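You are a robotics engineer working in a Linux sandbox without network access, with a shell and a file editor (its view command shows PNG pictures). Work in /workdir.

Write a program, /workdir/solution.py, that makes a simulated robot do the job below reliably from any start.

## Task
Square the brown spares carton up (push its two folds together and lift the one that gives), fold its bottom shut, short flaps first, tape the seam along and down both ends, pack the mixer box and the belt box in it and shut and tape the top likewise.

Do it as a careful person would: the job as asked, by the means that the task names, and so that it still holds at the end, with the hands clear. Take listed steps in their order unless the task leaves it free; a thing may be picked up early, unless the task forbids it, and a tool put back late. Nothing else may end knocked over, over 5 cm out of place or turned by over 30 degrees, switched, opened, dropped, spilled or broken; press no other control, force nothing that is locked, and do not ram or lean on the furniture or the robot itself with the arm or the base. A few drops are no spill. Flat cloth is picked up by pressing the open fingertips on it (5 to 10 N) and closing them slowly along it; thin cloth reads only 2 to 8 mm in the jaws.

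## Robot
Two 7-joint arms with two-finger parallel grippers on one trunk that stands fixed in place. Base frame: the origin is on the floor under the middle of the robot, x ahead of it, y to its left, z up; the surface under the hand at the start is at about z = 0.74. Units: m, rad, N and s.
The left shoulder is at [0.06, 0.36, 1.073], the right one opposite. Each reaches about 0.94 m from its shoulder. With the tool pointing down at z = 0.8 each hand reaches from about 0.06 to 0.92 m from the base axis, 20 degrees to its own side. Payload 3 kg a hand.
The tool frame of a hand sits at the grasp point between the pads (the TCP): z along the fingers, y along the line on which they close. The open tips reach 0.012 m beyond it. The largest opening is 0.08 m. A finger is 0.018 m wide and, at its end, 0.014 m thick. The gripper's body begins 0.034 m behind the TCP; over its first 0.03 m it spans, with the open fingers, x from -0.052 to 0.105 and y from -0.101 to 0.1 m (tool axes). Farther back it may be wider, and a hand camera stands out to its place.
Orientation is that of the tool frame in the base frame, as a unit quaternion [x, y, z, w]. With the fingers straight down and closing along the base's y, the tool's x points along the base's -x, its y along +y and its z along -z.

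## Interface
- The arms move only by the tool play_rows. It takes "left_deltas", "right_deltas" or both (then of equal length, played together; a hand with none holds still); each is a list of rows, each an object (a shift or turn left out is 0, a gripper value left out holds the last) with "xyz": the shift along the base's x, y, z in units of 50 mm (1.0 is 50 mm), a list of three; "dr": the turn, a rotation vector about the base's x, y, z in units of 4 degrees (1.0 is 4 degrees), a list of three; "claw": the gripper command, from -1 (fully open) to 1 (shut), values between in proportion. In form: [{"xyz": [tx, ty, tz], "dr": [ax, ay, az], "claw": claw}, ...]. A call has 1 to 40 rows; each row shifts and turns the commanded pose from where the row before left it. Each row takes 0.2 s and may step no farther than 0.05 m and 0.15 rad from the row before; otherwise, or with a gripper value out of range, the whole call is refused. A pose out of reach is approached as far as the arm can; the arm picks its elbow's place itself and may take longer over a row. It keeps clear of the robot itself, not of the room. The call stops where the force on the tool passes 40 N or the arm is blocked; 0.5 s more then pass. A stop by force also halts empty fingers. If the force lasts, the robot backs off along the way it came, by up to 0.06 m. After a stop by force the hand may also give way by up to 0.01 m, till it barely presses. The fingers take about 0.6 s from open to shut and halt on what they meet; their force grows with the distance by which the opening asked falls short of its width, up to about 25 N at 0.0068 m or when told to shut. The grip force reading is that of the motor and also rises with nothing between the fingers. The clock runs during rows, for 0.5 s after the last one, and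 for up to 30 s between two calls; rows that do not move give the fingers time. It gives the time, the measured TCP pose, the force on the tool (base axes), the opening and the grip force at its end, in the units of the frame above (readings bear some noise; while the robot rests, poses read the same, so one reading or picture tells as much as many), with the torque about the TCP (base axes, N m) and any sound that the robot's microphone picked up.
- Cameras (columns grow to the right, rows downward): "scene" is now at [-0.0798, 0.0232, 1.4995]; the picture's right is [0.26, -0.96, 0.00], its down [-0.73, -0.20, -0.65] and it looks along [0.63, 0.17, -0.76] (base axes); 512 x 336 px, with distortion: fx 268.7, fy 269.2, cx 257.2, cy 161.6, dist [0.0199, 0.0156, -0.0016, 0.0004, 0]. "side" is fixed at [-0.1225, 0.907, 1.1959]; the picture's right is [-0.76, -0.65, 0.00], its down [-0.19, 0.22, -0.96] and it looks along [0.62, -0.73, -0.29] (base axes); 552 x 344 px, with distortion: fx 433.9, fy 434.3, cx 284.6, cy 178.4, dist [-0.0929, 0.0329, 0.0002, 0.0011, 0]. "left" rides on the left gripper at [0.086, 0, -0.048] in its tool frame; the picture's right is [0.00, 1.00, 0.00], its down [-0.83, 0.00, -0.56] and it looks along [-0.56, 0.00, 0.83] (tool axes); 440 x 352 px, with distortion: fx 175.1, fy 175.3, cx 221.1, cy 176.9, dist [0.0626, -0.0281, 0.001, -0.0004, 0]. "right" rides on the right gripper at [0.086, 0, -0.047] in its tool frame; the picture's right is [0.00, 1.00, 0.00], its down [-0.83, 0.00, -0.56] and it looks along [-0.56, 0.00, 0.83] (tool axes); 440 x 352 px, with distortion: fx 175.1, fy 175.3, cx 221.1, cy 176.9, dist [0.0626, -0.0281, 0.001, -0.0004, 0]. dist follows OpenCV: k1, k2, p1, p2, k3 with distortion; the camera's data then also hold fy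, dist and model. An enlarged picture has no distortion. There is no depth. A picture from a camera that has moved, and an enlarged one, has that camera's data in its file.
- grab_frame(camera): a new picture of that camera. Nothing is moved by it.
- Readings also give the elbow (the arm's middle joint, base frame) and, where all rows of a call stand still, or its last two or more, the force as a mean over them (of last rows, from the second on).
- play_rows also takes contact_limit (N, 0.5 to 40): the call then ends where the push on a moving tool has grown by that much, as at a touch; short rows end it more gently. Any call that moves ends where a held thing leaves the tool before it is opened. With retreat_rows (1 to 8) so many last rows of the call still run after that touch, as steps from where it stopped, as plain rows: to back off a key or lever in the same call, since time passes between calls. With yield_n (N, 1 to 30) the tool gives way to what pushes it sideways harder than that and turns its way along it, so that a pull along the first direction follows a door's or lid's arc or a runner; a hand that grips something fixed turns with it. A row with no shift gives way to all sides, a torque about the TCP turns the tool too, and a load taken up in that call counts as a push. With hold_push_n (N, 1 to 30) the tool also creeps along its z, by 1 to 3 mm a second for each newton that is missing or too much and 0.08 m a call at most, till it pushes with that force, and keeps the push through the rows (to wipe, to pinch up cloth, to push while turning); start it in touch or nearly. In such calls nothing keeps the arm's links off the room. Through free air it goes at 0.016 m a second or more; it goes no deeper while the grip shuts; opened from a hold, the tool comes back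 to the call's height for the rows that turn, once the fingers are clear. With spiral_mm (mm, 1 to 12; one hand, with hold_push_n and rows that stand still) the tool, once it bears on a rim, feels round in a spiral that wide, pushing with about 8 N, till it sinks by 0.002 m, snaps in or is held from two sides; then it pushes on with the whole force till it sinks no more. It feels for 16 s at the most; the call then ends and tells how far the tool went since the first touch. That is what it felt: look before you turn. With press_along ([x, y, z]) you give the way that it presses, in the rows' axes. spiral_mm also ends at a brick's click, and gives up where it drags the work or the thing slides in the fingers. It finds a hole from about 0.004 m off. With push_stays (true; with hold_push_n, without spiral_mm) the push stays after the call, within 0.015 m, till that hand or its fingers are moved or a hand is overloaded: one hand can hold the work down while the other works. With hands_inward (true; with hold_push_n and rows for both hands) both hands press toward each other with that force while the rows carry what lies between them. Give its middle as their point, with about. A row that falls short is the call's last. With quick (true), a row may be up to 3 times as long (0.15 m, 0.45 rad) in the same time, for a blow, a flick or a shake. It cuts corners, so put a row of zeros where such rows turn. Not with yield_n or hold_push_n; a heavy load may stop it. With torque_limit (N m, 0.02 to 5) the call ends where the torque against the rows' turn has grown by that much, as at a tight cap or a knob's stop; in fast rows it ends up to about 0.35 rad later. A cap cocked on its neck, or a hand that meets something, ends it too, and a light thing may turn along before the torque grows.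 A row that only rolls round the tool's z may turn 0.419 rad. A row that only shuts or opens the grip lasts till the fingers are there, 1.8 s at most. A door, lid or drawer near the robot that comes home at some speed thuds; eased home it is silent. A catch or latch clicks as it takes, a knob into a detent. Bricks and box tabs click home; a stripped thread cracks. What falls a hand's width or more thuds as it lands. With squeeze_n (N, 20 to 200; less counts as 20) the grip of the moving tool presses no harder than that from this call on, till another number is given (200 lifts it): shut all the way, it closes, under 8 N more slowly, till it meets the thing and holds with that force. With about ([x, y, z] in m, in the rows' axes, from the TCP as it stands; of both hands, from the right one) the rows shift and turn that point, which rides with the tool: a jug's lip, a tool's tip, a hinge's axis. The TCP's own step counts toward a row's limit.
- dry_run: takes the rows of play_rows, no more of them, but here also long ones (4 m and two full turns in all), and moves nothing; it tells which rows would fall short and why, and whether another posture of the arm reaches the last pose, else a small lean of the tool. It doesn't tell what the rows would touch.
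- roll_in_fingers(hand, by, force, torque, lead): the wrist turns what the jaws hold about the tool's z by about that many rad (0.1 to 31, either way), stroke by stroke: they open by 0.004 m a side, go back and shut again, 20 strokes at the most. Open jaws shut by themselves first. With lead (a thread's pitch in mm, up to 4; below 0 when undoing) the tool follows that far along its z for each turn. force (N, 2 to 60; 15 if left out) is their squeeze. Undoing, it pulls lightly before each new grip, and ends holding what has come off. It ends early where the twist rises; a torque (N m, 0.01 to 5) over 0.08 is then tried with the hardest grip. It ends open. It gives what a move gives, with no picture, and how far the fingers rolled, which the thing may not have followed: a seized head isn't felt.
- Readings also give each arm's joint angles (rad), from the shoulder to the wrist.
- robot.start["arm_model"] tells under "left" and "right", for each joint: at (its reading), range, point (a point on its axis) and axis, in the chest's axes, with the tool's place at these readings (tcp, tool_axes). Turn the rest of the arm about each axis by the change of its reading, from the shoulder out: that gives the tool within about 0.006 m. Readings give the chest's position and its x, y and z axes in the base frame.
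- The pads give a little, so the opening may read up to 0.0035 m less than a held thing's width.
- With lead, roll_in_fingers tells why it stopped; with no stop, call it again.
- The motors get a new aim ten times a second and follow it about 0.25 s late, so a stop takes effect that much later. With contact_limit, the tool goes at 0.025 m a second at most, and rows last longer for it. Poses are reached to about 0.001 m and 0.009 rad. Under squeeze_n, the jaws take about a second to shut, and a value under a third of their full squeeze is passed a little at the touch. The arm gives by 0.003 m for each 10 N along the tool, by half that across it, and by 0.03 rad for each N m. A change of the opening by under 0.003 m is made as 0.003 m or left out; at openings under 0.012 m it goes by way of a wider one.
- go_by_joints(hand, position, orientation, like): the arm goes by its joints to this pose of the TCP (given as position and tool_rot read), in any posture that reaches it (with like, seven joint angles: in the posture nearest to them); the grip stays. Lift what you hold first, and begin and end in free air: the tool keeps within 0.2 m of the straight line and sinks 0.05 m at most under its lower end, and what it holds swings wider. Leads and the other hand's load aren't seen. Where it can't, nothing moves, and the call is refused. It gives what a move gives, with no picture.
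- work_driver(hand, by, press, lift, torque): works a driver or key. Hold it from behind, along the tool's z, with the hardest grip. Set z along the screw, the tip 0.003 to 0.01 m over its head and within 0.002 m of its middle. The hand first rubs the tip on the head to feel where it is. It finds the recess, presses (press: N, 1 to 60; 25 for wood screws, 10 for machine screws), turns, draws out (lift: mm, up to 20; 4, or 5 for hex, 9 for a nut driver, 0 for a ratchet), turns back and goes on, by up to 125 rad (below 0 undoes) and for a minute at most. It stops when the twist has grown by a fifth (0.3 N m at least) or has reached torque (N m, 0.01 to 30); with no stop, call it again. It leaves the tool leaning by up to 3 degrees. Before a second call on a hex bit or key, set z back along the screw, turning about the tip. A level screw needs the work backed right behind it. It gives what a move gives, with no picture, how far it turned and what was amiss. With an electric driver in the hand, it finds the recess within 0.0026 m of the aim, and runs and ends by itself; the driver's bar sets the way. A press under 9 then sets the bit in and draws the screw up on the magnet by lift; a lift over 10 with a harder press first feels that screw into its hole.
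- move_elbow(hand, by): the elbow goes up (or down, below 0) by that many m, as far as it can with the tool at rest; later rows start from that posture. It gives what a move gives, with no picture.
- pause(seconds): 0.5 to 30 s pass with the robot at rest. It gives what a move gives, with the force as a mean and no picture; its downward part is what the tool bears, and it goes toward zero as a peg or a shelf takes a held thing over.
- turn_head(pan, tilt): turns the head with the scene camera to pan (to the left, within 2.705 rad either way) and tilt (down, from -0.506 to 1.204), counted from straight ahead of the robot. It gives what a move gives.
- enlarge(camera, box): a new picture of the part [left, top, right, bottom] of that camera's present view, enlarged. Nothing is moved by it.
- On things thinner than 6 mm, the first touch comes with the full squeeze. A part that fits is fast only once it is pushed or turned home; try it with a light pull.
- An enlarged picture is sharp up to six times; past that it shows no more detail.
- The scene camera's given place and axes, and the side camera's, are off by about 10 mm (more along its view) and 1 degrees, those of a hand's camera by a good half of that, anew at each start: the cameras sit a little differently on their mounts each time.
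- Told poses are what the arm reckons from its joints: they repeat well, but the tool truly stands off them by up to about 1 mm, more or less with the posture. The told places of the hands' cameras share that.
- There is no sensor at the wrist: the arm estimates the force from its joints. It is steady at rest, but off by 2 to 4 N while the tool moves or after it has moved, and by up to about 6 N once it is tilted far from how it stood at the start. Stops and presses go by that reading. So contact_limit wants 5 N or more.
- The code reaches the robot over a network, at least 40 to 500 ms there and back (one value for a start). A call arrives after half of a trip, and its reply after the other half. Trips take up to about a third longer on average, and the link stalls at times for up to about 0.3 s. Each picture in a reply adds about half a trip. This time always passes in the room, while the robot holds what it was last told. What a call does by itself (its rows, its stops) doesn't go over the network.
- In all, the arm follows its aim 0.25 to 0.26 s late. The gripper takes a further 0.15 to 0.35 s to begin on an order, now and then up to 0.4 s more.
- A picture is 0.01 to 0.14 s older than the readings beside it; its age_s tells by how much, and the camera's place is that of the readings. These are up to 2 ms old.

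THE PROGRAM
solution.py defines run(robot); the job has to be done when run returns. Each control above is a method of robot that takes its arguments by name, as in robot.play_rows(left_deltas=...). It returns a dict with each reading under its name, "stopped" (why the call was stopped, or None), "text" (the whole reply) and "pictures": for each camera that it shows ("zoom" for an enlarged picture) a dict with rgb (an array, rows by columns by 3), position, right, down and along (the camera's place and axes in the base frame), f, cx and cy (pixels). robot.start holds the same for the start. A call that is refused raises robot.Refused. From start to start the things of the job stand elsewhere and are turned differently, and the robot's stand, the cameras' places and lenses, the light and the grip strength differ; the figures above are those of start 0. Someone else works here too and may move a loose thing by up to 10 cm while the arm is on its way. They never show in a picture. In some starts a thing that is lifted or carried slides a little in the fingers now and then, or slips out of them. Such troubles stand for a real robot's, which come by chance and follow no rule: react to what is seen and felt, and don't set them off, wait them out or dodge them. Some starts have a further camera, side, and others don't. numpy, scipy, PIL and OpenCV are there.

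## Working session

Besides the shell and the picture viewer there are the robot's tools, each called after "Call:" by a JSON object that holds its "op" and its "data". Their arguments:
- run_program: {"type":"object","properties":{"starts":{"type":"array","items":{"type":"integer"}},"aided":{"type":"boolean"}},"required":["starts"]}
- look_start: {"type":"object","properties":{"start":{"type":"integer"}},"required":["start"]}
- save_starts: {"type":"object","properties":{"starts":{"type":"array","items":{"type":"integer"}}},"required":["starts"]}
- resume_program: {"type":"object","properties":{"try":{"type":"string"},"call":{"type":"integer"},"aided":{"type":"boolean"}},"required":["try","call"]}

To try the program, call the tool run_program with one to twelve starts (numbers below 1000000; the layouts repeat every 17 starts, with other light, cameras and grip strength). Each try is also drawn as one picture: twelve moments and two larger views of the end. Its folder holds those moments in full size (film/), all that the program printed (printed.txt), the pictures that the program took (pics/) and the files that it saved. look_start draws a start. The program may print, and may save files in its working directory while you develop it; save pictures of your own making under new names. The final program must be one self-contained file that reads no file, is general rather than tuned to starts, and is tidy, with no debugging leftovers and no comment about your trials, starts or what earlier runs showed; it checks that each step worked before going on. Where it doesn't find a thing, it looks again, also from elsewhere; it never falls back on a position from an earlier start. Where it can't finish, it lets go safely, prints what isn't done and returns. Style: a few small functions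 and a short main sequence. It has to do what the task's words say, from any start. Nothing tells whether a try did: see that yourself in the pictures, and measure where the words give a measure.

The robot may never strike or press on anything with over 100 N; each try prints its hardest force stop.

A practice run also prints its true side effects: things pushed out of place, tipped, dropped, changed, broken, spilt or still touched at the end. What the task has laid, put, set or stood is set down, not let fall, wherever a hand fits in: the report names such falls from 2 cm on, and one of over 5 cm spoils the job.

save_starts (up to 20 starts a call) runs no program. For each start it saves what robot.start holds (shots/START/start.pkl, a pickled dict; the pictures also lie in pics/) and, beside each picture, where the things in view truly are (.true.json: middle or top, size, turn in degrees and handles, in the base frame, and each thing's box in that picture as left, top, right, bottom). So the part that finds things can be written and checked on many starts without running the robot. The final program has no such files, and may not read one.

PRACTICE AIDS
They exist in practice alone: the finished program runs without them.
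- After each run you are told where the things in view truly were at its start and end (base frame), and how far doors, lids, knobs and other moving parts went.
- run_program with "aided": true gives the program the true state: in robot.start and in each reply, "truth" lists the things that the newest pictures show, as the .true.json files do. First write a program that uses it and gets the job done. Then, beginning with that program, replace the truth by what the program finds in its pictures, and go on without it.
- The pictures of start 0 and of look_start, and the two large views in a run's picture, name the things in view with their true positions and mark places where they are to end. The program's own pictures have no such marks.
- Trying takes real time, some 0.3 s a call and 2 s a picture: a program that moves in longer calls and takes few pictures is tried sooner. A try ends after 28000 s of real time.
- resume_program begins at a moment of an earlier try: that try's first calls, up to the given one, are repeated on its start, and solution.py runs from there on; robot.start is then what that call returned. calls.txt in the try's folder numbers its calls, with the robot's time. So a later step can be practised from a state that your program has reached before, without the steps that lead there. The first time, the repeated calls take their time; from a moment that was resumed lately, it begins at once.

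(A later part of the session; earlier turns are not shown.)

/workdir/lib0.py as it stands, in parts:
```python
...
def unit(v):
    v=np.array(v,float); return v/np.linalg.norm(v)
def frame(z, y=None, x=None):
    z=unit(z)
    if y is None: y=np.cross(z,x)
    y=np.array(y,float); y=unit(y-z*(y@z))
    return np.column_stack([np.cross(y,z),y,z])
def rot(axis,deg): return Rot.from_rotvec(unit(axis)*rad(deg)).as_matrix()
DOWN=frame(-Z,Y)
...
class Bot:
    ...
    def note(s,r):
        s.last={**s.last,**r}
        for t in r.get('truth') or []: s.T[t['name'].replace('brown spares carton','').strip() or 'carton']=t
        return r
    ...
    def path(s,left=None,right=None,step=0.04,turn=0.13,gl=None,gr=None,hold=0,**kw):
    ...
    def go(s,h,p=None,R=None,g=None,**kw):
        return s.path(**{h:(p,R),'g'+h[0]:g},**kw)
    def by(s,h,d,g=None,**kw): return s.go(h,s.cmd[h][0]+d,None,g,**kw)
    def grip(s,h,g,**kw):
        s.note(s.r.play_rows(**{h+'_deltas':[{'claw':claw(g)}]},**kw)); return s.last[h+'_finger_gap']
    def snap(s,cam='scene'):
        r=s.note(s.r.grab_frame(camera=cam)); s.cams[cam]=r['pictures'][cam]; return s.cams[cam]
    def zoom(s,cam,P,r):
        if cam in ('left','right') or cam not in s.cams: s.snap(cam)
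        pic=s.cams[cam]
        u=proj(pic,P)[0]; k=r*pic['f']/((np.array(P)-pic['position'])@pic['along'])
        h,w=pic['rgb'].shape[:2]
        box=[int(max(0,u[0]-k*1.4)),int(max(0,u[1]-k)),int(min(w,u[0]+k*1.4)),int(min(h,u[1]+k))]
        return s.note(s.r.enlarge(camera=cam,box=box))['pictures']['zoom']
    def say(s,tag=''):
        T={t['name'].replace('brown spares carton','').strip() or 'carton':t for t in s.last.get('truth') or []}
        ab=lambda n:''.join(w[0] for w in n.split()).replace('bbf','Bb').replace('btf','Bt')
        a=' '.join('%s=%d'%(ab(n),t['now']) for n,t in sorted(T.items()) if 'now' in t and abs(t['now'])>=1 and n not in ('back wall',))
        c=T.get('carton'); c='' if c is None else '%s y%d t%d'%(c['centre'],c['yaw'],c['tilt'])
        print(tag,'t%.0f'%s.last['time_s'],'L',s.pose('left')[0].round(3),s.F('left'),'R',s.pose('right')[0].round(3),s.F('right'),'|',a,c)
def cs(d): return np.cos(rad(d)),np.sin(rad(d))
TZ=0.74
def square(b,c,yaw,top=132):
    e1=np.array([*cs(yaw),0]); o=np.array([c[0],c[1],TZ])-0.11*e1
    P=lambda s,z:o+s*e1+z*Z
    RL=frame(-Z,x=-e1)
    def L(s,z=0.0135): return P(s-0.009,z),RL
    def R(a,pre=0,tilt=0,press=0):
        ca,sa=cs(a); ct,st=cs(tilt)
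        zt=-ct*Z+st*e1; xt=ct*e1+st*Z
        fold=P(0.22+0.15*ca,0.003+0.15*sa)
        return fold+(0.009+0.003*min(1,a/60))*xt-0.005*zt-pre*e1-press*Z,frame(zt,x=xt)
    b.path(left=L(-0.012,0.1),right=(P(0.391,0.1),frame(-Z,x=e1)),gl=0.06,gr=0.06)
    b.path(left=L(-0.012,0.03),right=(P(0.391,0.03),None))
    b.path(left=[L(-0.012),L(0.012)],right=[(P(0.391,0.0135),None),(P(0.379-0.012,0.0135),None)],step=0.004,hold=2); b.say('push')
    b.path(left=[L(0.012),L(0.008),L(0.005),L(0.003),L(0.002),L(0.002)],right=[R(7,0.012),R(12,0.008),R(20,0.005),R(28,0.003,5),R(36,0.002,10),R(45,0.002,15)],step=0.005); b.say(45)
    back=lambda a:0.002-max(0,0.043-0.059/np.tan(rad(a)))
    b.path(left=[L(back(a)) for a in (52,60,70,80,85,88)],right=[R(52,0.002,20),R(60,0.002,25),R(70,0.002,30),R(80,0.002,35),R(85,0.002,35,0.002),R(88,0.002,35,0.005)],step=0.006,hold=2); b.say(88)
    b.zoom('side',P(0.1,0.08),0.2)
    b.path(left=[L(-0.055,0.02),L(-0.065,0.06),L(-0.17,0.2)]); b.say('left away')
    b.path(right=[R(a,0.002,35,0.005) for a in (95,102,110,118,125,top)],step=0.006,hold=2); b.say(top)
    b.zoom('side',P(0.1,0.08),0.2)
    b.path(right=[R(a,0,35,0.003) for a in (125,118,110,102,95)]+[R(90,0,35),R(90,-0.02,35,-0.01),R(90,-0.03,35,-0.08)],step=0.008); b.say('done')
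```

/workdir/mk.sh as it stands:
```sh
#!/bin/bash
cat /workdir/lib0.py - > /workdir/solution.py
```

Call:
{"op": "run_program", "data": {"starts": [1], "aided": true}}

```text
start 1: the program ran to its end; ended at 37 s after 10 calls; force stops 0; side effects: none; picture: runs/012_start1/film.png
truly, at the start (base frame, m): brown spares carton middle [0.585, -0.035, 0.742], turned -90.0 degrees; mixer box middle [0.559, 0.243, 0.759], turned 63.0 degrees; brown spares carton inside top [0.54, -0.035, 0.818], turned -90.0 degrees; belt box middle [0.736, 0.246, 0.757], turned 80.0 degrees; brown spares carton back wall middle [0.585, -0.185, 0.751], turned to 178.0 degrees (shut 90.0, open 0.0); brown spares carton back top flap middle [0.674, -0.185, 0.751], turned to 0.0 degrees (shut 90.0, open 0.0); brown spares carton right wall middle [0.585, -0.22, 0.744], turned to 2.0 degrees (shut 90.0, open 0.0); brown spares carton right top flap middle [0.67, -0.22, 0.744], turned to -0.0 degrees (shut 90.0, open 0.0); brown spares carton back bottom flap middle [0.496, -0.185, 0.751], turned to 0.0 degrees (shut 90.0, open 0.0); brown spares carton front top flap middle [0.674, -0.035, 0.742], turned to 0.0 degrees (shut 90.0, open 0.0); brown spares carton left wall middle [0.585, 0.0, 0.748], turned to 2.0 degrees (shut 90.0, open 0.0); brown spares carton right bottom flap middle [0.5, -0.22, 0.744], turned to -0.0 degrees (shut 90.0, open 0.0); brown spares carton left top flap middle [0.67, 0.0, 0.748], turned to 0.0 degrees (shut 90.0, open 0.0); brown spares carton front bottom flap middle [0.496, -0.035, 0.742], turned to 0.0 degrees (shut 90.0, open 0.0); brown spares carton left bottom flap middle [0.5, 0.0, 0.748], turned to 0.0 degrees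 (shut 90.0, open 0.0); red tape gun middle [0.619, -0.436, 0.769], turned 10.0 degrees
truly, at the end (base frame, m): brown spares carton middle [0.587, -0.007, 0.742], turned -90.0 degrees; mixer box middle [0.559, 0.243, 0.759], turned 63.0 degrees; brown spares carton inside top [0.542, -0.007, 0.818], turned -90.0 degrees; belt box middle [0.736, 0.246, 0.757], turned 80.0 degrees; brown spares carton back wall middle [0.587, -0.053, 0.888], turned to 107.9 degrees (shut 90.0, open 0.0); brown spares carton right wall middle [0.587, -0.142, 0.815], turned to 72.1 degrees (shut 90.0, open 0.0); brown spares carton back bottom flap middle [0.498, -0.053, 0.888], turned to 0.0 degrees (shut 90.0, open 0.0); brown spares carton back top flap middle [0.676, -0.053, 0.888], turned to 0.0 degrees (shut 90.0, open 0.0); brown spares carton right bottom flap middle [0.502, -0.142, 0.814], turned to -0.0 degrees (shut 90.0, open 0.0); brown spares carton right top flap middle [0.672, -0.142, 0.814], turned to -0.0 degrees (shut 90.0, open 0.0); brown spares carton left wall middle [0.587, 0.081, 0.816], turned to 72.1 degrees (shut 90.0, open 0.0); brown spares carton left bottom flap middle [0.502, 0.081, 0.816], turned to 0.0 degrees (shut 90.0, open 0.0); brown spares carton left top flap middle [0.672, 0.081, 0.816], turned to 0.0 degrees (shut 90.0, open 0.0); brown spares carton front bottom flap middle [0.498, -0.007, 0.742], turned to 0.1 degrees (shut 90.0, open 0.0); brown spares carton front top flap middle [0.676, -0.007, 0.742], turned to 0.1 degrees (shut 90.0, open 0.0); red tape gun middle [0.619, -0.436, 0.769], turned 10.0 degrees
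truly, parts that move: brown spares carton back wall turns from 90 (shut) to 0 (open) degrees: 178 at the start, 53.4 to 178 on the way, 107.9 at the end; brown spares carton back top flap turns from 90 (shut) to 0 (open) degrees: 0 at the start, 0 to 0 on the way, 0 at the end; brown spares carton right wall turns from 90 (shut) to 0 (open) degrees: 2 at the start, 2 to 126.6 on the way, 72.1 at the end; brown spares carton right top flap turns from 90 (shut) to 0 (open) degrees: -0 at the start, -0 to -0 on the way, -0 at the end; brown spares carton back bottom flap turns from 90 (shut) to 0 (open) degrees: 0 at the start, 0 to 0 on the way, 0 at the end; brown spares carton front top flap turns from 90 (shut) to 0 (open) degrees: 0 at the start, 0 to 0.1 on the way, 0.1 at the end; brown spares carton left wall turns from 90 (shut) to 0 (open) degrees: 2 at the start, 2 to 126.6 on the way, 72.1 at the end; brown spares carton right bottom flap turns from 90 (shut) to 0 (open) degrees: -0 at the start, -0 to -0 on the way, -0 at the end
OFF left 0.0124 0.9
OFF right 0.0119 0.5
push t8 L [0.586 0.084 0.753] [-3.6 24.7  4.9] R [ 0.585 -0.304  0.753] [  0.7 -25.2  -0.3] | lw=2 rw=2 [0.586, -0.034, 0.742] y-90 t0
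45 t14 L [0.585 0.085 0.752] [-1.   5.7  1. ] R [ 0.585 -0.261  0.857] [-0.2 -4.3  1.3] | lw=45 rw=45 [0.586, -0.036, 0.742] y-90 t0
88 t20 L [0.586 0.126 0.756] [-2.3  7.6  5.7] R [ 0.585 -0.157  0.904] [-2.4 -4.7 11.1] | lw=88 rw=88 [0.586, -0.036, 0.742] y-90 t0
left away t23 L [0.584 0.255 0.939] [ 0.8 -0.3 -0.1] R [ 0.586 -0.156  0.903] [-0.7 -1.3 10.2] | lw=89 rw=89 [0.586, -0.036, 0.742] y-90 t0
132 t29 L [0.584 0.254 0.94 ] [ 1.3 -0.4  1.4] R [ 0.585 -0.05   0.861] [ 1.2 -1.1  0.9] | lw=126 rw=126 [0.587, -0.01, 0.742] y-90 t0
done t37 L [0.584 0.254 0.94 ] [0.7 0.4 0.5] R [ 0.584 -0.183  0.984] [ 1.9  0.4 -1.1] | lw=72 rw=72 [0.587, -0.007, 0.742] y-90 t0
```

```bash
cd /workdir; python3 - <<'E'
s=open('lib0.py').read()
s=s.replace("-pre*e1-press*Z,frame","-pre*e1-press*(ca*e1+sa*Z),frame")
s=s[:s.index("    b.path(right=[R(a,0.002,35,0.005) for a in (95")]
s+='''    b.path(right=[R(a,0.001,35,0.008) for a in (92,102,110)],step=0.008); b.say(110)
    b.path(right=[R(a,0.0,35,0.007) for a in (118,125,top)],step=0.008); b.say(top)
    b.path(right=[R(125,0,35,0.005),R(118,0,35,0.004),R(110,0,35,0.003),R(102,0,35,0.002),R(95,0,35,0),R(90,-0.005,35,-0.004),R(90,-0.02,35,-0.02),R(90,-0.03,35,-0.08)],step=0.01); b.say('done')
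'''
open('lib0.py','w').write(s)
E
./mk.sh <<'E'

def run(robot):
    b=Bot(robot)
    square(b,b.T['carton']['centre'],b.T['carton']['yaw'])
E
```

```text
(no output)
```

Call:
{"op": "run_program", "data": {"starts": [1], "aided": true}}

```text
start 1: the program ran to its end; ended at 35 s after 10 calls; force stops 0; side effects: none; picture: runs/013_start1/film.png
truly, at the start (base frame, m): brown spares carton middle [0.585, -0.035, 0.742], turned -90.0 degrees; mixer box middle [0.559, 0.243, 0.759], turned 63.0 degrees; brown spares carton inside top [0.54, -0.035, 0.818], turned -90.0 degrees; belt box middle [0.736, 0.246, 0.757], turned 80.0 degrees; brown spares carton back wall middle [0.585, -0.185, 0.751], turned to 178.0 degrees (shut 90.0, open 0.0); brown spares carton back top flap middle [0.674, -0.185, 0.751], turned to 0.0 degrees (shut 90.0, open 0.0); brown spares carton right wall middle [0.585, -0.22, 0.744], turned to 2.0 degrees (shut 90.0, open 0.0); brown spares carton right top flap middle [0.67, -0.22, 0.744], turned to -0.0 degrees (shut 90.0, open 0.0); brown spares carton back bottom flap middle [0.496, -0.185, 0.751], turned to 0.0 degrees (shut 90.0, open 0.0); brown spares carton front top flap middle [0.674, -0.035, 0.742], turned to 0.0 degrees (shut 90.0, open 0.0); brown spares carton left wall middle [0.585, 0.0, 0.748], turned to 2.0 degrees (shut 90.0, open 0.0); brown spares carton right bottom flap middle [0.5, -0.22, 0.744], turned to -0.0 degrees (shut 90.0, open 0.0); brown spares carton left top flap middle [0.67, 0.0, 0.748], turned to 0.0 degrees (shut 90.0, open 0.0); brown spares carton front bottom flap middle [0.496, -0.035, 0.742], turned to 0.0 degrees (shut 90.0, open 0.0); brown spares carton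 left bottom flap middle [0.5, 0.0, 0.748], turned to 0.0 degrees (shut 90.0, open 0.0); red tape gun middle [0.619, -0.436, 0.769], turned 10.0 degrees
truly, at the end (base frame, m): brown spares carton middle [0.586, -0.012, 0.742], turned -90.0 degrees; mixer box middle [0.559, 0.243, 0.759], turned 63.0 degrees; brown spares carton inside top [0.541, -0.012, 0.818], turned -90.0 degrees; belt box middle [0.736, 0.246, 0.757], turned 80.0 degrees; brown spares carton back wall middle [0.586, -0.067, 0.885], turned to 111.7 degrees (shut 90.0, open 0.0); brown spares carton right wall middle [0.586, -0.151, 0.813], turned to 68.3 degrees (shut 90.0, open 0.0); brown spares carton back bottom flap middle [0.497, -0.067, 0.885], turned to 0.0 degrees (shut 90.0, open 0.0); brown spares carton back top flap middle [0.675, -0.067, 0.885], turned to 0.0 degrees (shut 90.0, open 0.0); brown spares carton right bottom flap middle [0.501, -0.151, 0.813], turned to -0.0 degrees (shut 90.0, open 0.0); brown spares carton right top flap middle [0.671, -0.151, 0.813], turned to -0.0 degrees (shut 90.0, open 0.0); brown spares carton left wall middle [0.586, 0.072, 0.814], turned to 68.3 degrees (shut 90.0, open 0.0); brown spares carton left bottom flap middle [0.501, 0.072, 0.814], turned to 0.0 degrees (shut 90.0, open 0.0); brown spares carton left top flap middle [0.671, 0.072, 0.814], turned to 0.0 degrees (shut 90.0, open 0.0); brown spares carton front bottom flap middle [0.497, -0.012, 0.742], turned to 0.1 degrees (shut 90.0, open 0.0); brown spares carton front top flap middle [0.675, -0.012, 0.742], turned to 0.1 degrees (shut 90.0, open 0.0); red tape gun middle [0.619, -0.436, 0.769], turned 10.0 degrees
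truly, parts that move: brown spares carton back wall turns from 90 (shut) to 0 (open) degrees: 178 at the start, 53.2 to 178 on the way, 111.7 at the end; brown spares carton back top flap turns from 90 (shut) to 0 (open) degrees: 0 at the start, 0 to 0 on the way, 0 at the end; brown spares carton right wall turns from 90 (shut) to 0 (open) degrees: 2 at the start, 2 to 126.8 on the way, 68.3 at the end; brown spares carton right top flap turns from 90 (shut) to 0 (open) degrees: -0 at the start, -0 to -0 on the way, -0 at the end; brown spares carton back bottom flap turns from 90 (shut) to 0 (open) degrees: 0 at the start, 0 to 0 on the way, 0 at the end; brown spares carton front top flap turns from 90 (shut) to 0 (open) degrees: 0 at the start, 0 to 0.1 on the way, 0.1 at the end; brown spares carton left wall turns from 90 (shut) to 0 (open) degrees: 2 at the start, 2 to 126.8 on the way, 68.3 at the end; brown spares carton right bottom flap turns from 90 (shut) to 0 (open) degrees: -0 at the start, -0 to -0 on the way, -0 at the end
OFF left 0.0124 0.9
OFF right 0.0119 0.5
push t8 L [0.586 0.084 0.753] [-3.6 24.7  4.9] R [ 0.585 -0.304  0.753] [  0.7 -25.2  -0.3] | lw=2 rw=2 [0.586, -0.034, 0.742] y-90 t0
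45 t14 L [0.585 0.085 0.752] [-1.   5.7  1. ] R [ 0.585 -0.261  0.857] [-0.2 -4.3  1.3] | lw=45 rw=45 [0.586, -0.036, 0.742] y-90 t0
88 t20 L [0.586 0.126 0.756] [-2.   8.3  5.4] R [ 0.585 -0.157  0.904] [-2.3 -4.7 11.5] | lw=88 rw=88 [0.586, -0.036, 0.742] y-90 t0
left away t24 L [0.584 0.254 0.94 ] [ 0.1 -0.9  2.8] R [ 0.585 -0.155  0.903] [ 0.3 -1.3 10. ] | lw=89 rw=89 [0.586, -0.036, 0.742] y-90 t0
110 t26 L [0.584 0.254 0.939] [-0.3 -1.   2.9] R [ 0.584 -0.103  0.887] [ 0.7 -0.7  1.1] | lw=108 rw=108 [0.585, -0.027, 0.742] y-90 t0
132 t29 L [0.584 0.254 0.939] [-0.3 -1.1  2.9] R [ 0.584 -0.057  0.86 ] [ 0.7 -1.4  0.5] | lw=126 rw=126 [0.586, -0.018, 0.742] y-90 t0
done t35 L [0.584 0.254 0.939] [-0.9 -0.2  0.8] R [ 0.584 -0.182  0.984] [ 2.2  0.5 -1.6] | lw=68 rw=68 [0.586, -0.012, 0.742] y-90 t0
```

```bash
cd /workdir; cat >> lib0.py <<'E'
def overfold(b,top,hold):
    c=b.T['carton']; a0=b.T['left wall']['now']
    e1=np.array([*cs(c['yaw']),0]); o=np.array([*c['centre'][:2],TZ])-0.11*e1
    def R(a,press): 
        ca,sa=cs(a); return o+(0.2+0.15*ca)*e1+(0.018+0.15*sa)*Z-press*(ca*e1+sa*Z),frame(-Z,x=e1)
    b.path(right=(R(a0,-0.04)[0],R(a0,0)[1]),gr=0.06)
    b.path(right=[R(a0,-0.005),R(a0,0.004)]+[R(a,0.004) for a in np.linspace(a0,110,5)[1:]],step=0.008); b.say('110')
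    b.path(right=[R(a,0.002) for a in np.linspace(110,top,3)[1:]],step=0.008); b.say(top)
    if hold: b.note(b.r.pause(seconds=hold)); b.say('held')
    b.path(right=[R(a,0) for a in (120,110,100)]+[R(92,-0.003),R(92,-0.05)],step=0.01); b.say('rel')
E
./mk.sh <<'E'

def run(robot):
    b=Bot(robot)
    b.by('right',[0,0,0.12],step=0.01); b.say('up'); b.snap('side')
    for hold in (0,5,10,20):
        overfold(b,132,hold)
E
```

```text
(no output)
```

Call:
{"op": "resume_program", "data": {"try": "013_start1", "call": 9, "aided": true}}

```text
start 1: the program ran to its end; ended at 122 s after 21 calls; force stops 0; side effects: none; picture: runs/014_start1/film.png
truly, at the start (base frame, m): brown spares carton middle [0.585, -0.035, 0.742], turned -90.0 degrees; mixer box middle [0.559, 0.243, 0.759], turned 63.0 degrees; brown spares carton inside top [0.54, -0.035, 0.818], turned -90.0 degrees; belt box middle [0.736, 0.246, 0.757], turned 80.0 degrees; brown spares carton back wall middle [0.585, -0.185, 0.751], turned to 178.0 degrees (shut 90.0, open 0.0); brown spares carton back top flap middle [0.674, -0.185, 0.751], turned to 0.0 degrees (shut 90.0, open 0.0); brown spares carton right wall middle [0.585, -0.22, 0.744], turned to 2.0 degrees (shut 90.0, open 0.0); brown spares carton right top flap middle [0.67, -0.22, 0.744], turned to -0.0 degrees (shut 90.0, open 0.0); brown spares carton back bottom flap middle [0.496, -0.185, 0.751], turned to 0.0 degrees (shut 90.0, open 0.0); brown spares carton front top flap middle [0.674, -0.035, 0.742], turned to 0.0 degrees (shut 90.0, open 0.0); brown spares carton left wall middle [0.585, 0.0, 0.748], turned to 2.0 degrees (shut 90.0, open 0.0); brown spares carton right bottom flap middle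 [0.5, -0.22, 0.744], turned to -0.0 degrees (shut 90.0, open 0.0); brown spares carton left top flap middle [0.67, 0.0, 0.748], turned to 0.0 degrees (shut 90.0, open 0.0); brown spares carton front bottom flap middle [0.496, -0.035, 0.742], turned to 0.0 degrees (shut 90.0, open 0.0); brown spares carton left bottom flap middle [0.5, 0.0, 0.748], turned to 0.0 degrees (shut 90.0, open 0.0); red tape gun middle [0.619, -0.436, 0.769], turned 10.0 degrees
truly, at the end (base frame, m): brown spares carton middle [0.585, 0.005, 0.742], turned -90.0 degrees; mixer box middle [0.559, 0.243, 0.759], turned 63.0 degrees; brown spares carton inside top [0.54, 0.005, 0.818], turned -90.0 degrees; belt box middle [0.736, 0.246, 0.757], turned 80.0 degrees; brown spares carton back wall middle [0.585, 0.005, 0.895], turned to 89.9 degrees (shut 90.0, open 0.0); brown spares carton back bottom flap middle [0.496, 0.005, 0.895], turned to 0.0 degrees (shut 90.0, open 0.0); brown spares carton back top flap middle [0.673, 0.005, 0.895], turned to 0.0 degrees (shut 90.0, open 0.0); brown spares carton right wall middle [0.585, -0.107, 0.819], turned to 90.1 degrees (shut 90.0, open 0.0); brown spares carton right bottom flap middle [0.5, -0.107, 0.818], turned to 0.0 degrees (shut 90.0, open 0.0); brown spares carton right top flap middle [0.67, -0.107, 0.818], turned to 0.0 degrees (shut 90.0, open 0.0); brown spares carton left wall middle [0.584, 0.117, 0.819], turned to 90.1 degrees (shut 90.0, open 0.0); brown spares carton left top flap middle [0.669, 0.117, 0.819], turned to -0.0 degrees (shut 90.0, open 0.0); brown spares carton left bottom flap middle [0.499, 0.116, 0.819], turned to -0.0 degrees (shut 90.0, open 0.0); brown spares carton front bottom flap middle [0.496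, 0.004, 0.742], turned to 0.1 degrees (shut 90.0, open 0.0); brown spares carton front top flap middle [0.673, 0.005, 0.742], turned to 0.1 degrees (shut 90.0, open 0.0); red tape gun middle [0.619, -0.436, 0.769], turned 10.0 degrees
truly, parts that move: brown spares carton back wall turns from 90 (shut) to 0 (open) degrees: 178 at the start, 46.8 to 178 on the way, 89.9 at the end; brown spares carton back top flap turns from 90 (shut) to 0 (open) degrees: 0 at the start, 0 to 0 on the way, 0 at the end; brown spares carton right wall turns from 90 (shut) to 0 (open) degrees: 2 at the start, 2 to 133.2 on the way, 90.1 at the end; brown spares carton right top flap turns from 90 (shut) to 0 (open) degrees: -0 at the start, -0 to -0 on the way, 0 at the end; brown spares carton back bottom flap turns from 90 (shut) to 0 (open) degrees: 0 at the start, 0 to 0 on the way, 0 at the end; brown spares carton front top flap turns from 90 (shut) to 0 (open) degrees: 0 at the start, 0 to 0.1 on the way, 0.1 at the end; brown spares carton left wall turns from 90 (shut) to 0 (open) degrees: 2 at the start, 2 to 133.2 on the way, 90.1 at the end; brown spares carton right bottom flap turns from 90 (shut) to 0 (open) degrees: -0 at the start, -0 to -0 on the way, 0 at the end
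up t32 L [0.585 0.254 0.939] [-0.1 -1.   3. ] R [ 0.584 -0.057  0.98 ] [ 0.   1.2 -0.9] | lw=68 rw=68 [0.586, 0.022, 0.742] y-90 t0
110 t40 L [0.584 0.254 0.94 ] [0.  0.8 1.2] R [ 0.587 -0.017  0.901] [1.7 1.8 9.5] | lw=109 rw=109 [0.586, 0.023, 0.742] y-90 t0
132 t43 L [0.584 0.254 0.939] [-0.2  0.6  1.6] R [0.586 0.031 0.87 ] [0.7 0.1 2.9] | lw=132 rw=132 [0.586, 0.019, 0.742] y-90 t0
rel t47 L [0.584 0.254 0.939] [0.5 0.5 1.1] R [ 0.586 -0.061  0.958] [ 0.9  0.5 -0.6] | lw=77 rw=77 [0.585, 0.017, 0.742] y-90 t0
110 t53 L [0.584 0.254 0.94 ] [-0.1  1.5  0.5] R [ 0.586 -0.021  0.9  ] [-1.4  1.8  8.4] | lw=110 rw=110 [0.585, 0.017, 0.742] y-90 t0
132 t56 L [0.584 0.254 0.94 ] [-0.1  1.4  0.5] R [0.586 0.027 0.87 ] [0.3 0.6 3.7] | lw=132 rw=132 [0.585, 0.015, 0.742] y-90 t0
held t62 L [0.584 0.254 0.939] [0.1 1.5 0.5] R [0.585 0.027 0.87 ] [0.5 0.3 3.1] | lw=132 rw=132 [0.585, 0.015, 0.742] y-90 t0
rel t66 L [0.584 0.254 0.939] [0.9 2.2 0.4] R [ 0.585 -0.067  0.958] [ 0.3 -0.4 -0.2] | lw=88 rw=88 [0.585, 0.013, 0.742] y-90 t0
110 t71 L [0.584 0.254 0.939] [0.8 2.3 0.5] R [ 0.586 -0.026  0.9  ] [1.7 0.4 8.9] | lw=110 rw=110 [0.585, 0.013, 0.742] y-90 t0
132 t74 L [0.584 0.254 0.94 ] [ 0.  -0.6 -1.2] R [0.586 0.022 0.869] [0.9 0.1 2.7] | lw=133 rw=133 [0.585, 0.011, 0.742] y-90 t0
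held t85 L [0.584 0.254 0.939] [ 0.1 -0.4 -1.2] R [0.586 0.022 0.868] [1.  0.  2.4] | lw=133 rw=133 [0.585, 0.01, 0.742] y-90 t0
rel t89 L [0.584 0.254 0.939] [-1.4 -0.5  0.4] R [ 0.585 -0.07   0.958] [ 0.8  0.4 -1.2] | lw=90 rw=90 [0.585, 0.009, 0.742] y-90 t0
110 t94 L [0.584 0.254 0.94 ] [-1.3 -0.6  0.6] R [ 0.586 -0.03   0.9  ] [-1.   0.5  8. ] | lw=110 rw=110 [0.585, 0.009, 0.742] y-90 t0
132 t97 L [0.584 0.254 0.94 ] [-1.4 -0.5  0.6] R [0.585 0.018 0.869] [-0.1 -1.4  3.2] | lw=133 rw=133 [0.585, 0.006, 0.742] y-90 t0
held t118 L [0.584 0.254 0.939] [-1.5 -0.5  0.5] R [0.585 0.018 0.869] [ 0.6 -1.1  3.1] | lw=133 rw=133 [0.585, 0.006, 0.742] y-90 t0
rel t122 L [0.584 0.254 0.939] [-1.7 -0.3  0.1] R [ 0.585 -0.074  0.958] [-0.2 -0.1 -0.8] | lw=90 rw=90 [0.585, 0.005, 0.742] y-90 t0
```

```bash
cd /workdir
cat >> lib0.py <<'E'
def stand(b,O,sig):
    c=b.T['carton']; e1=np.array([*cs(c['yaw']),0]); e2=np.cross(Z,e1)
    G=np.array([*c['centre'][:2],TZ+0.1545])-0.111*e2
    R0=frame(e2,x=-e1)
    b.path(left=[(G-0.07*e2+0.1*Z,R0),(G-0.05*e2,R0),(G,R0)],gl=0.05); b.say('at flap')
    print(b.grip('left',0))
    n=np.array([*cs(sig),0]); E=O+0.0765*n+0.237*Z
    dy=sig-(c['yaw']+90); W=[(G+0.03*Z,R0)]
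    for k in np.linspace(0,1,7)[1:]:
        th=98*k; ct,st=cs(min(th,90)); p=G+(E-G)*k; p[2]=TZ+0.237*st+0.155*ct+0.03
        W.append((p,rot(Z,dy*k)@rot(-e1,th)@R0))
    b.path(left=W,step=0.025,turn=0.1,hold=2); b.say('hang'); b.zoom('side',O+0.12*Z,0.22); print(b.T['carton'])
    b.path(left=(E,rot(Z,dy)@rot(-e1,90)@R0),step=0.006); b.say('down')
    b.grip('left',0.05); b.by('left',0.08*Z); b.say('free')
E
./mk.sh <<'E'

def run(robot):
    b=Bot(robot)
    b.go('right',[0.5,-0.35,1.05],DOWN)
    O=np.array([0.58,-0.06,TZ]); sig=45
    stand(b,O,sig)
    b.zoom('side',O+0.12*Z,0.22)
    for k,t in b.T.items(): print(k,t.get('centre'),t.get('pivot'),t.get('axis'))
E
tail -1 runs/014_start1/calls.txt
```

```text
30 122.0 s play_rows
```

Call:
{"op": "resume_program", "data": {"try": "014_start1", "call": 30, "aided": true}}

```text
start 1: the program ran to its end; ended at 145 s after 10 calls; force stops 0; side effects: none; picture: runs/015_start1/film.png
truly, at the start (base frame, m): brown spares carton middle [0.585, -0.035, 0.742], turned -90.0 degrees; mixer box middle [0.559, 0.243, 0.759], turned 63.0 degrees; brown spares carton inside top [0.54, -0.035, 0.818], turned -90.0 degrees; belt box middle [0.736, 0.246, 0.757], turned 80.0 degrees; brown spares carton back wall middle [0.585, -0.185, 0.751], turned to 178.0 degrees (shut 90.0, open 0.0); brown spares carton back top flap middle [0.674, -0.185, 0.751], turned to 0.0 degrees (shut 90.0, open 0.0); brown spares carton right wall middle [0.585, -0.22, 0.744], turned to 2.0 degrees (shut 90.0, open 0.0); brown spares carton right top flap middle [0.67, -0.22, 0.744], turned to -0.0 degrees (shut 90.0, open 0.0); brown spares carton back bottom flap middle [0.496, -0.185, 0.751], turned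 to 0.0 degrees (shut 90.0, open 0.0); brown spares carton front top flap middle [0.674, -0.035, 0.742], turned to 0.0 degrees (shut 90.0, open 0.0); brown spares carton left wall middle [0.585, 0.0, 0.748], turned to 2.0 degrees (shut 90.0, open 0.0); brown spares carton right bottom flap middle [0.5, -0.22, 0.744], turned to -0.0 degrees (shut 90.0, open 0.0); brown spares carton left top flap middle [0.67, 0.0, 0.748], turned to 0.0 degrees (shut 90.0, open 0.0); brown spares carton front bottom flap middle [0.496, -0.035, 0.742], turned to 0.0 degrees (shut 90.0, open 0.0); brown spares carton left bottom flap middle [0.5, 0.0, 0.748], turned to 0.0 degrees (shut 90.0, open 0.0); red tape gun middle [0.619, -0.436, 0.769], turned 10.0 degrees
truly, at the end (base frame, m): brown spares carton middle [0.521, -0.111, 0.866], turned -44.0 degrees; mixer box middle [0.559, 0.243, 0.759], turned 63.0 degrees; brown spares carton inside top [0.575, -0.057, 0.911], turned -44.0 degrees; belt box middle [0.736, 0.246, 0.757], turned 80.0 degrees; brown spares carton back bottom flap middle [0.634, -0.007, 0.955], turned to 0.2 degrees (shut 90.0, open 0.0); brown spares carton right bottom flap middle [0.658, -0.138, 0.951], turned to 0.0 degrees (shut 90.0, open 0.0); brown spares carton left bottom flap middle [0.498, 0.019, 0.951], turned to -0.0 degrees (shut 90.0, open 0.0); brown spares carton front bottom flap middle [0.521, -0.111, 0.955], turned to 0.1 degrees (shut 90.0, open 0.0); brown spares carton back wall middle [0.634, -0.007, 0.866], turned to 93.0 degrees (shut 90.0, open 0.0); brown spares carton right wall middle [0.658, -0.138, 0.866], turned to 87.0 degrees (shut 90.0, open 0.0); brown spares carton left wall middle [0.498, 0.019, 0.866], turned to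 87.0 degrees (shut 90.0, open 0.0); brown spares carton back top flap middle [0.634, -0.007, 0.778], turned to 0.0 degrees (shut 90.0, open 0.0); brown spares carton right top flap middle [0.658, -0.138, 0.782], turned to 0.0 degrees (shut 90.0, open 0.0); brown spares carton left top flap middle [0.498, 0.019, 0.782], turned to -0.0 degrees (shut 90.0, open 0.0); brown spares carton front top flap middle [0.522, -0.111, 0.778], turned to 0.7 degrees (shut 90.0, open 0.0); red tape gun middle [0.619, -0.436, 0.769], turned 10.0 degrees
truly, parts that move: brown spares carton back wall turns from 90 (shut) to 0 (open) degrees: 178 at the start, 46.8 to 178 on the way, 93 at the end; brown spares carton back top flap turns from 90 (shut) to 0 (open) degrees: 0 at the start, 0 to 0 on the way, 0 at the end; brown spares carton right wall turns from 90 (shut) to 0 (open) degrees: 2 at the start, 2 to 133.2 on the way, 87 at the end; brown spares carton right top flap turns from 90 (shut) to 0 (open) degrees: -0 at the start, -0 to -0 on the way, 0 at the end; brown spares carton back bottom flap turns from 90 (shut) to 0 (open) degrees: 0 at the start, -2.2 to 0.2 on the way, 0.2 at the end; brown spares carton front top flap turns from 90 (shut) to 0 (open) degrees: 0 at the start, 0 to 0.7 on the way, 0.7 at the end; brown spares carton left wall turns from 90 (shut) to 0 (open) degrees: 2 at the start, 2 to 133.2 on the way, 87 at the end; brown spares carton right bottom flap turns from 90 (shut) to 0 (open) degrees: -0 at the start, -0 to -0 on the way, 0 at the end
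at flap t130 L [0.474 0.005 0.894] [-1.3  0.7  0.4] R [ 0.5   -0.35   1.049] [-0.2 -1.1 -0.9] | lw=90 rw=90 [0.585, 0.005, 0.742] y-90 t0
0.0031
hang t138 L [ 0.635 -0.007  1.007] [-1.5  0.3 -0.7] R [ 0.5   -0.349  1.05 ] [ 0.9  0.7 -1.1] | Bb=-2 lw=87 rw=87 [0.513, -0.12, 0.912] y-45 t95
{'name': 'brown spares carton', 'centre': [0.512, -0.12, 0.912], 'size': [0.22, 0.101, 0.004], 'yaw': -45.0, 'tilt': 95, 'foot_top_z': [0.861, 0.964]}
down t142 L [ 0.635 -0.008  0.977] [0.3 1.6 2.9] R [ 0.5   -0.349  1.049] [ 1.1  0.8 -0.9] | lw=87 rw=87 [0.522, -0.111, 0.867] y-45 t90
free t145 L [ 0.635 -0.007  1.057] [ 0.2  0.7 -0.4] R [ 0.501 -0.349  1.049] [0.9 1.6 0.3] | lw=87 rw=87 [0.521, -0.111, 0.866] y-44 t90
carton [0.521, -0.111, 0.866] None None
mixer box [0.559, 0.243, 0.759] None None
belt box [0.736, 0.246, 0.757] None None
back wall [0.634, -0.007, 0.866] [0.711, -0.085, 0.866] [0.0, 0.0, 1.0]
back bottom flap [0.634, -0.007, 0.955] [0.634, -0.007, 0.917] [0.71, -0.7, 0.0]
back top flap [0.634, -0.007, 0.778] [0.634, -0.007, 0.816] [-0.71, 0.7, 0.0]
right wall [0.658, -0.138, 0.866] [0.601, -0.187, 0.866] [0.0, 0.0, 1.0]
right bottom flap [0.658, -0.138, 0.951] [0.658, -0.138, 0.913] [-0.74, -0.68, 0.0]
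right top flap [0.658, -0.138, 0.782] [0.658, -0.138, 0.82] [0.74, 0.68, 0.0]
left wall [0.498, 0.019, 0.866] [0.554, 0.069, 0.866] [0.0, 0.0, 1.0]
left top flap [0.498, 0.019, 0.782] [0.498, 0.019, 0.82] [-0.74, -0.68, 0.0]
left bottom flap [0.498, 0.019, 0.951] [0.498, 0.019, 0.913] [0.74, 0.68, 0.0]
front bottom flap [0.521, -0.111, 0.955] [0.521, -0.111, 0.917] [-0.71, 0.7, 0.0]
front top flap [0.522, -0.111, 0.778] [0.521, -0.111, 0.816] [0.71, -0.7, 0.0]
red tape gun [0.619, -0.436, 0.769] None None
leaflet [0.999, -0.11, 0.873] None None
inside None None None
```

```bash
cd /workdir; cat >> lib0.py <<'E'
def upright(b):
    """centre on the table, rim height, axes of the standing carton (truth)"""
    l,r=np.array(b.T['left wall']['centre']),np.array(b.T['right wall']['centre'])
    O=(l+r)/2; zr=O[2]+0.047; O[2]=TZ; a=unit((l-r)*[1,1,0])
    if a@[-1,1,0]<0: a=-a
    return O,zr,a,np.cross(a,Z)
def shorts(b,top,hold,d=0.045,tau=12):
    O,zr,a,n=upright(b)
    def H(sg,g,off=0,up=0):
        out=sg*a; ct,st=cs(tau); cg,sgm=cs(g)
        zt=-ct*Z-st*out; inw=-ct*out+st*Z
        along=cg*Z-sgm*out; nor=cg*out+sgm*Z
        C=O+0.11*out+(zr-TZ)*Z+d*along+(0.003+off+0.007*abs(inw@nor))*nor+up*Z
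        return C-0.047*inw-0.012*zt,frame(zt,x=-n)
    def both(L,**kw): return b.path(left=[H(1,*q) for q in L],right=[H(-1,*q) for q in L],**kw)
    both([(0,0.02,0.07)],gl=0.08,gr=0.08)
    both([(0,0.02,0),(0,0)]+[(g,) for g in np.arange(15,91,15)],step=0.01); b.say(90)
    both([(g,) for g in np.linspace(90,top,4)[1:]],step=0.01); b.say(top); b.zoom('side',O+0.18*Z,0.2)
    if hold: b.note(b.r.pause(seconds=hold))
    both([(110,),(90,),(80,0.01),(80,0.01,0.1)],step=0.015); b.say('rel')
E
./mk.sh <<'E'

def run(robot):
    b=Bot(robot)
    b.by('left',[-0.1,0.1,0.03])
    shorts(b,130,0)
    shorts(b,130,10)
    b.path(left=([0.5,0.25,1.1],DOWN),right=([0.5,-0.35,1.1],DOWN)); b.zoom('scene',[0.58,-0.06,0.9],0.2)
E
```

```text
(no output)
```

Call:
{"op": "resume_program", "data": {"try": "015_start1", "call": 40, "aided": true}}

```text
start 1: the program ran to its end; ended at 188 s after 16 calls; force stops 0; side effects: none; picture: runs/016_start1/film.png
truly, at the start (base frame, m): brown spares carton middle [0.585, -0.035, 0.742], turned -90.0 degrees; mixer box middle [0.559, 0.243, 0.759], turned 63.0 degrees; brown spares carton inside top [0.54, -0.035, 0.818], turned -90.0 degrees; belt box middle [0.736, 0.246, 0.757], turned 80.0 degrees; brown spares carton back wall middle [0.585, -0.185, 0.751], turned to 178.0 degrees (shut 90.0, open 0.0); brown spares carton back top flap middle [0.674, -0.185, 0.751], turned to 0.0 degrees (shut 90.0, open 0.0); brown spares carton right wall middle [0.585, -0.22, 0.744], turned to 2.0 degrees (shut 90.0, open 0.0); brown spares carton right top flap middle [0.67, -0.22, 0.744], turned to -0.0 degrees (shut 90.0, open 0.0); brown spares carton back bottom flap middle [0.496, -0.185, 0.751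], turned to 0.0 degrees (shut 90.0, open 0.0); brown spares carton front top flap middle [0.674, -0.035, 0.742], turned to 0.0 degrees (shut 90.0, open 0.0); brown spares carton left wall middle [0.585, 0.0, 0.748], turned to 2.0 degrees (shut 90.0, open 0.0); brown spares carton right bottom flap middle [0.5, -0.22, 0.744], turned to -0.0 degrees (shut 90.0, open 0.0); brown spares carton left top flap middle [0.67, 0.0, 0.748], turned to 0.0 degrees (shut 90.0, open 0.0); brown spares carton front bottom flap middle [0.496, -0.035, 0.742], turned to 0.0 degrees (shut 90.0, open 0.0); brown spares carton left bottom flap middle [0.5, 0.0, 0.748], turned to 0.0 degrees (shut 90.0, open 0.0); red tape gun middle [0.619, -0.436, 0.769], turned 10.0 degrees
truly, at the end (base frame, m): brown spares carton middle [0.52, -0.11, 0.866], turned -44.0 degrees; mixer box middle [0.559, 0.243, 0.759], turned 63.0 degrees; brown spares carton inside top [0.574, -0.055, 0.911], turned -44.0 degrees; belt box middle [0.736, 0.246, 0.757], turned 80.0 degrees; brown spares carton front bottom flap middle [0.52, -0.11, 0.955], turned to 0.1 degrees (shut 90.0, open 0.0); brown spares carton left bottom flap middle [0.521, -0.004, 0.923], turned to 75.0 degrees (shut 90.0, open 0.0); brown spares carton back bottom flap middle [0.629, -0.002, 0.955], turned to 0.2 degrees (shut 90.0, open 0.0); brown spares carton right bottom flap middle [0.628, -0.108, 0.925], turned to 72.3 degrees (shut 90.0, open 0.0); brown spares carton left wall middle [0.495, 0.023, 0.866], turned to 89.1 degrees (shut 90.0, open 0.0); brown spares carton right wall middle [0.654, -0.134, 0.866], turned to 89.1 degrees (shut 90.0, open 0.0); brown spares carton back wall middle [0.629, -0.002, 0.866], turned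 to 90.9 degrees (shut 90.0, open 0.0); red tape gun middle [0.619, -0.436, 0.769], turned 10.0 degrees; brown spares carton left top flap middle [0.495, 0.023, 0.782], turned to -0.0 degrees (shut 90.0, open 0.0); brown spares carton front top flap middle [0.52, -0.109, 0.778], turned to 1.2 degrees (shut 90.0, open 0.0); brown spares carton right top flap middle [0.654, -0.134, 0.782], turned to 0.0 degrees (shut 90.0, open 0.0); brown spares carton back top flap middle [0.629, -0.002, 0.778], turned to 0.6 degrees (shut 90.0, open 0.0)
truly, parts that move: brown spares carton back wall turns from 90 (shut) to 0 (open) degrees: 178 at the start, 89.9 to 178 on the way, 90.9 at the end; brown spares carton back top flap turns from 90 (shut) to 0 (open) degrees: 0 at the start, 0 to 0.7 on the way, 0.6 at the end; brown spares carton right wall turns from 90 (shut) to 0 (open) degrees: 2 at the start, 2 to 90.1 on the way, 89.1 at the end; brown spares carton right top flap turns from 90 (shut) to 0 (open) degrees: -0 at the start, -0 to -0 on the way, 0 at the end; brown spares carton back bottom flap turns from 90 (shut) to 0 (open) degrees: 0 at the start, -2.2 to 0.2 on the way, 0.2 at the end; brown spares carton front top flap turns from 90 (shut) to 0 (open) degrees: 0 at the start, 0 to 1.2 on the way, 1.2 at the end; brown spares carton left wall turns from 90 (shut) to 0 (open) degrees: 2 at the start, 2 to 90.1 on the way, 89.1 at the end; brown spares carton right bottom flap turns from 90 (shut) to 0 (open) degrees: -0 at the start, -0 to 127.9 on the way, 72.3 at the end
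90 t156 L [0.498 0.02  0.92 ] [-2.1  2.4  6.1] R [ 0.66  -0.14   0.923] [ 1.9 -4.4  5.6] | lbf=86 lw=89 rbf=81 rw=89 [0.519, -0.109, 0.866] y-44 t90
130 t157 L [0.494 0.024 0.894] [ 0.4 -1.   4. ] R [ 0.662 -0.141  0.894] [-0.4 -0.2  3.5] | lbf=119 lw=89 rbf=127 rw=89 [0.519, -0.109, 0.866] y-44 t90
rel t161 L [0.495 0.022 1.036] [-1.4  1.   0. ] R [ 0.661 -0.141  1.036] [ 0.  -1.1 -2.4] | lbf=64 lw=89 rbf=69 rw=89 [0.519, -0.11, 0.866] y-44 t90
90 t168 L [0.494 0.024 0.92 ] [-3.1  1.2  4.3] R [ 0.655 -0.134  0.92 ] [ 0.  -0.5  2.4] | ftf=1 lbf=88 lw=89 rbf=87 rw=89 [0.52, -0.11, 0.866] y-44 t90
130 t170 L [0.49  0.028 0.894] [ 0.1 -1.1  3.9] R [ 0.658 -0.138  0.894] [-0.3 -0.4  3.9] | ftf=1 lbf=124 lw=89 rbf=123 rw=89 [0.52, -0.11, 0.866] y-44 t90
rel t184 L [0.491 0.027 1.036] [-1.1  0.3  1. ] R [ 0.657 -0.137  1.036] [ 0.5 -0.4 -0.9] | ftf=1 lbf=75 lw=89 rbf=72 rw=89 [0.52, -0.11, 0.866] y-44 t90
```

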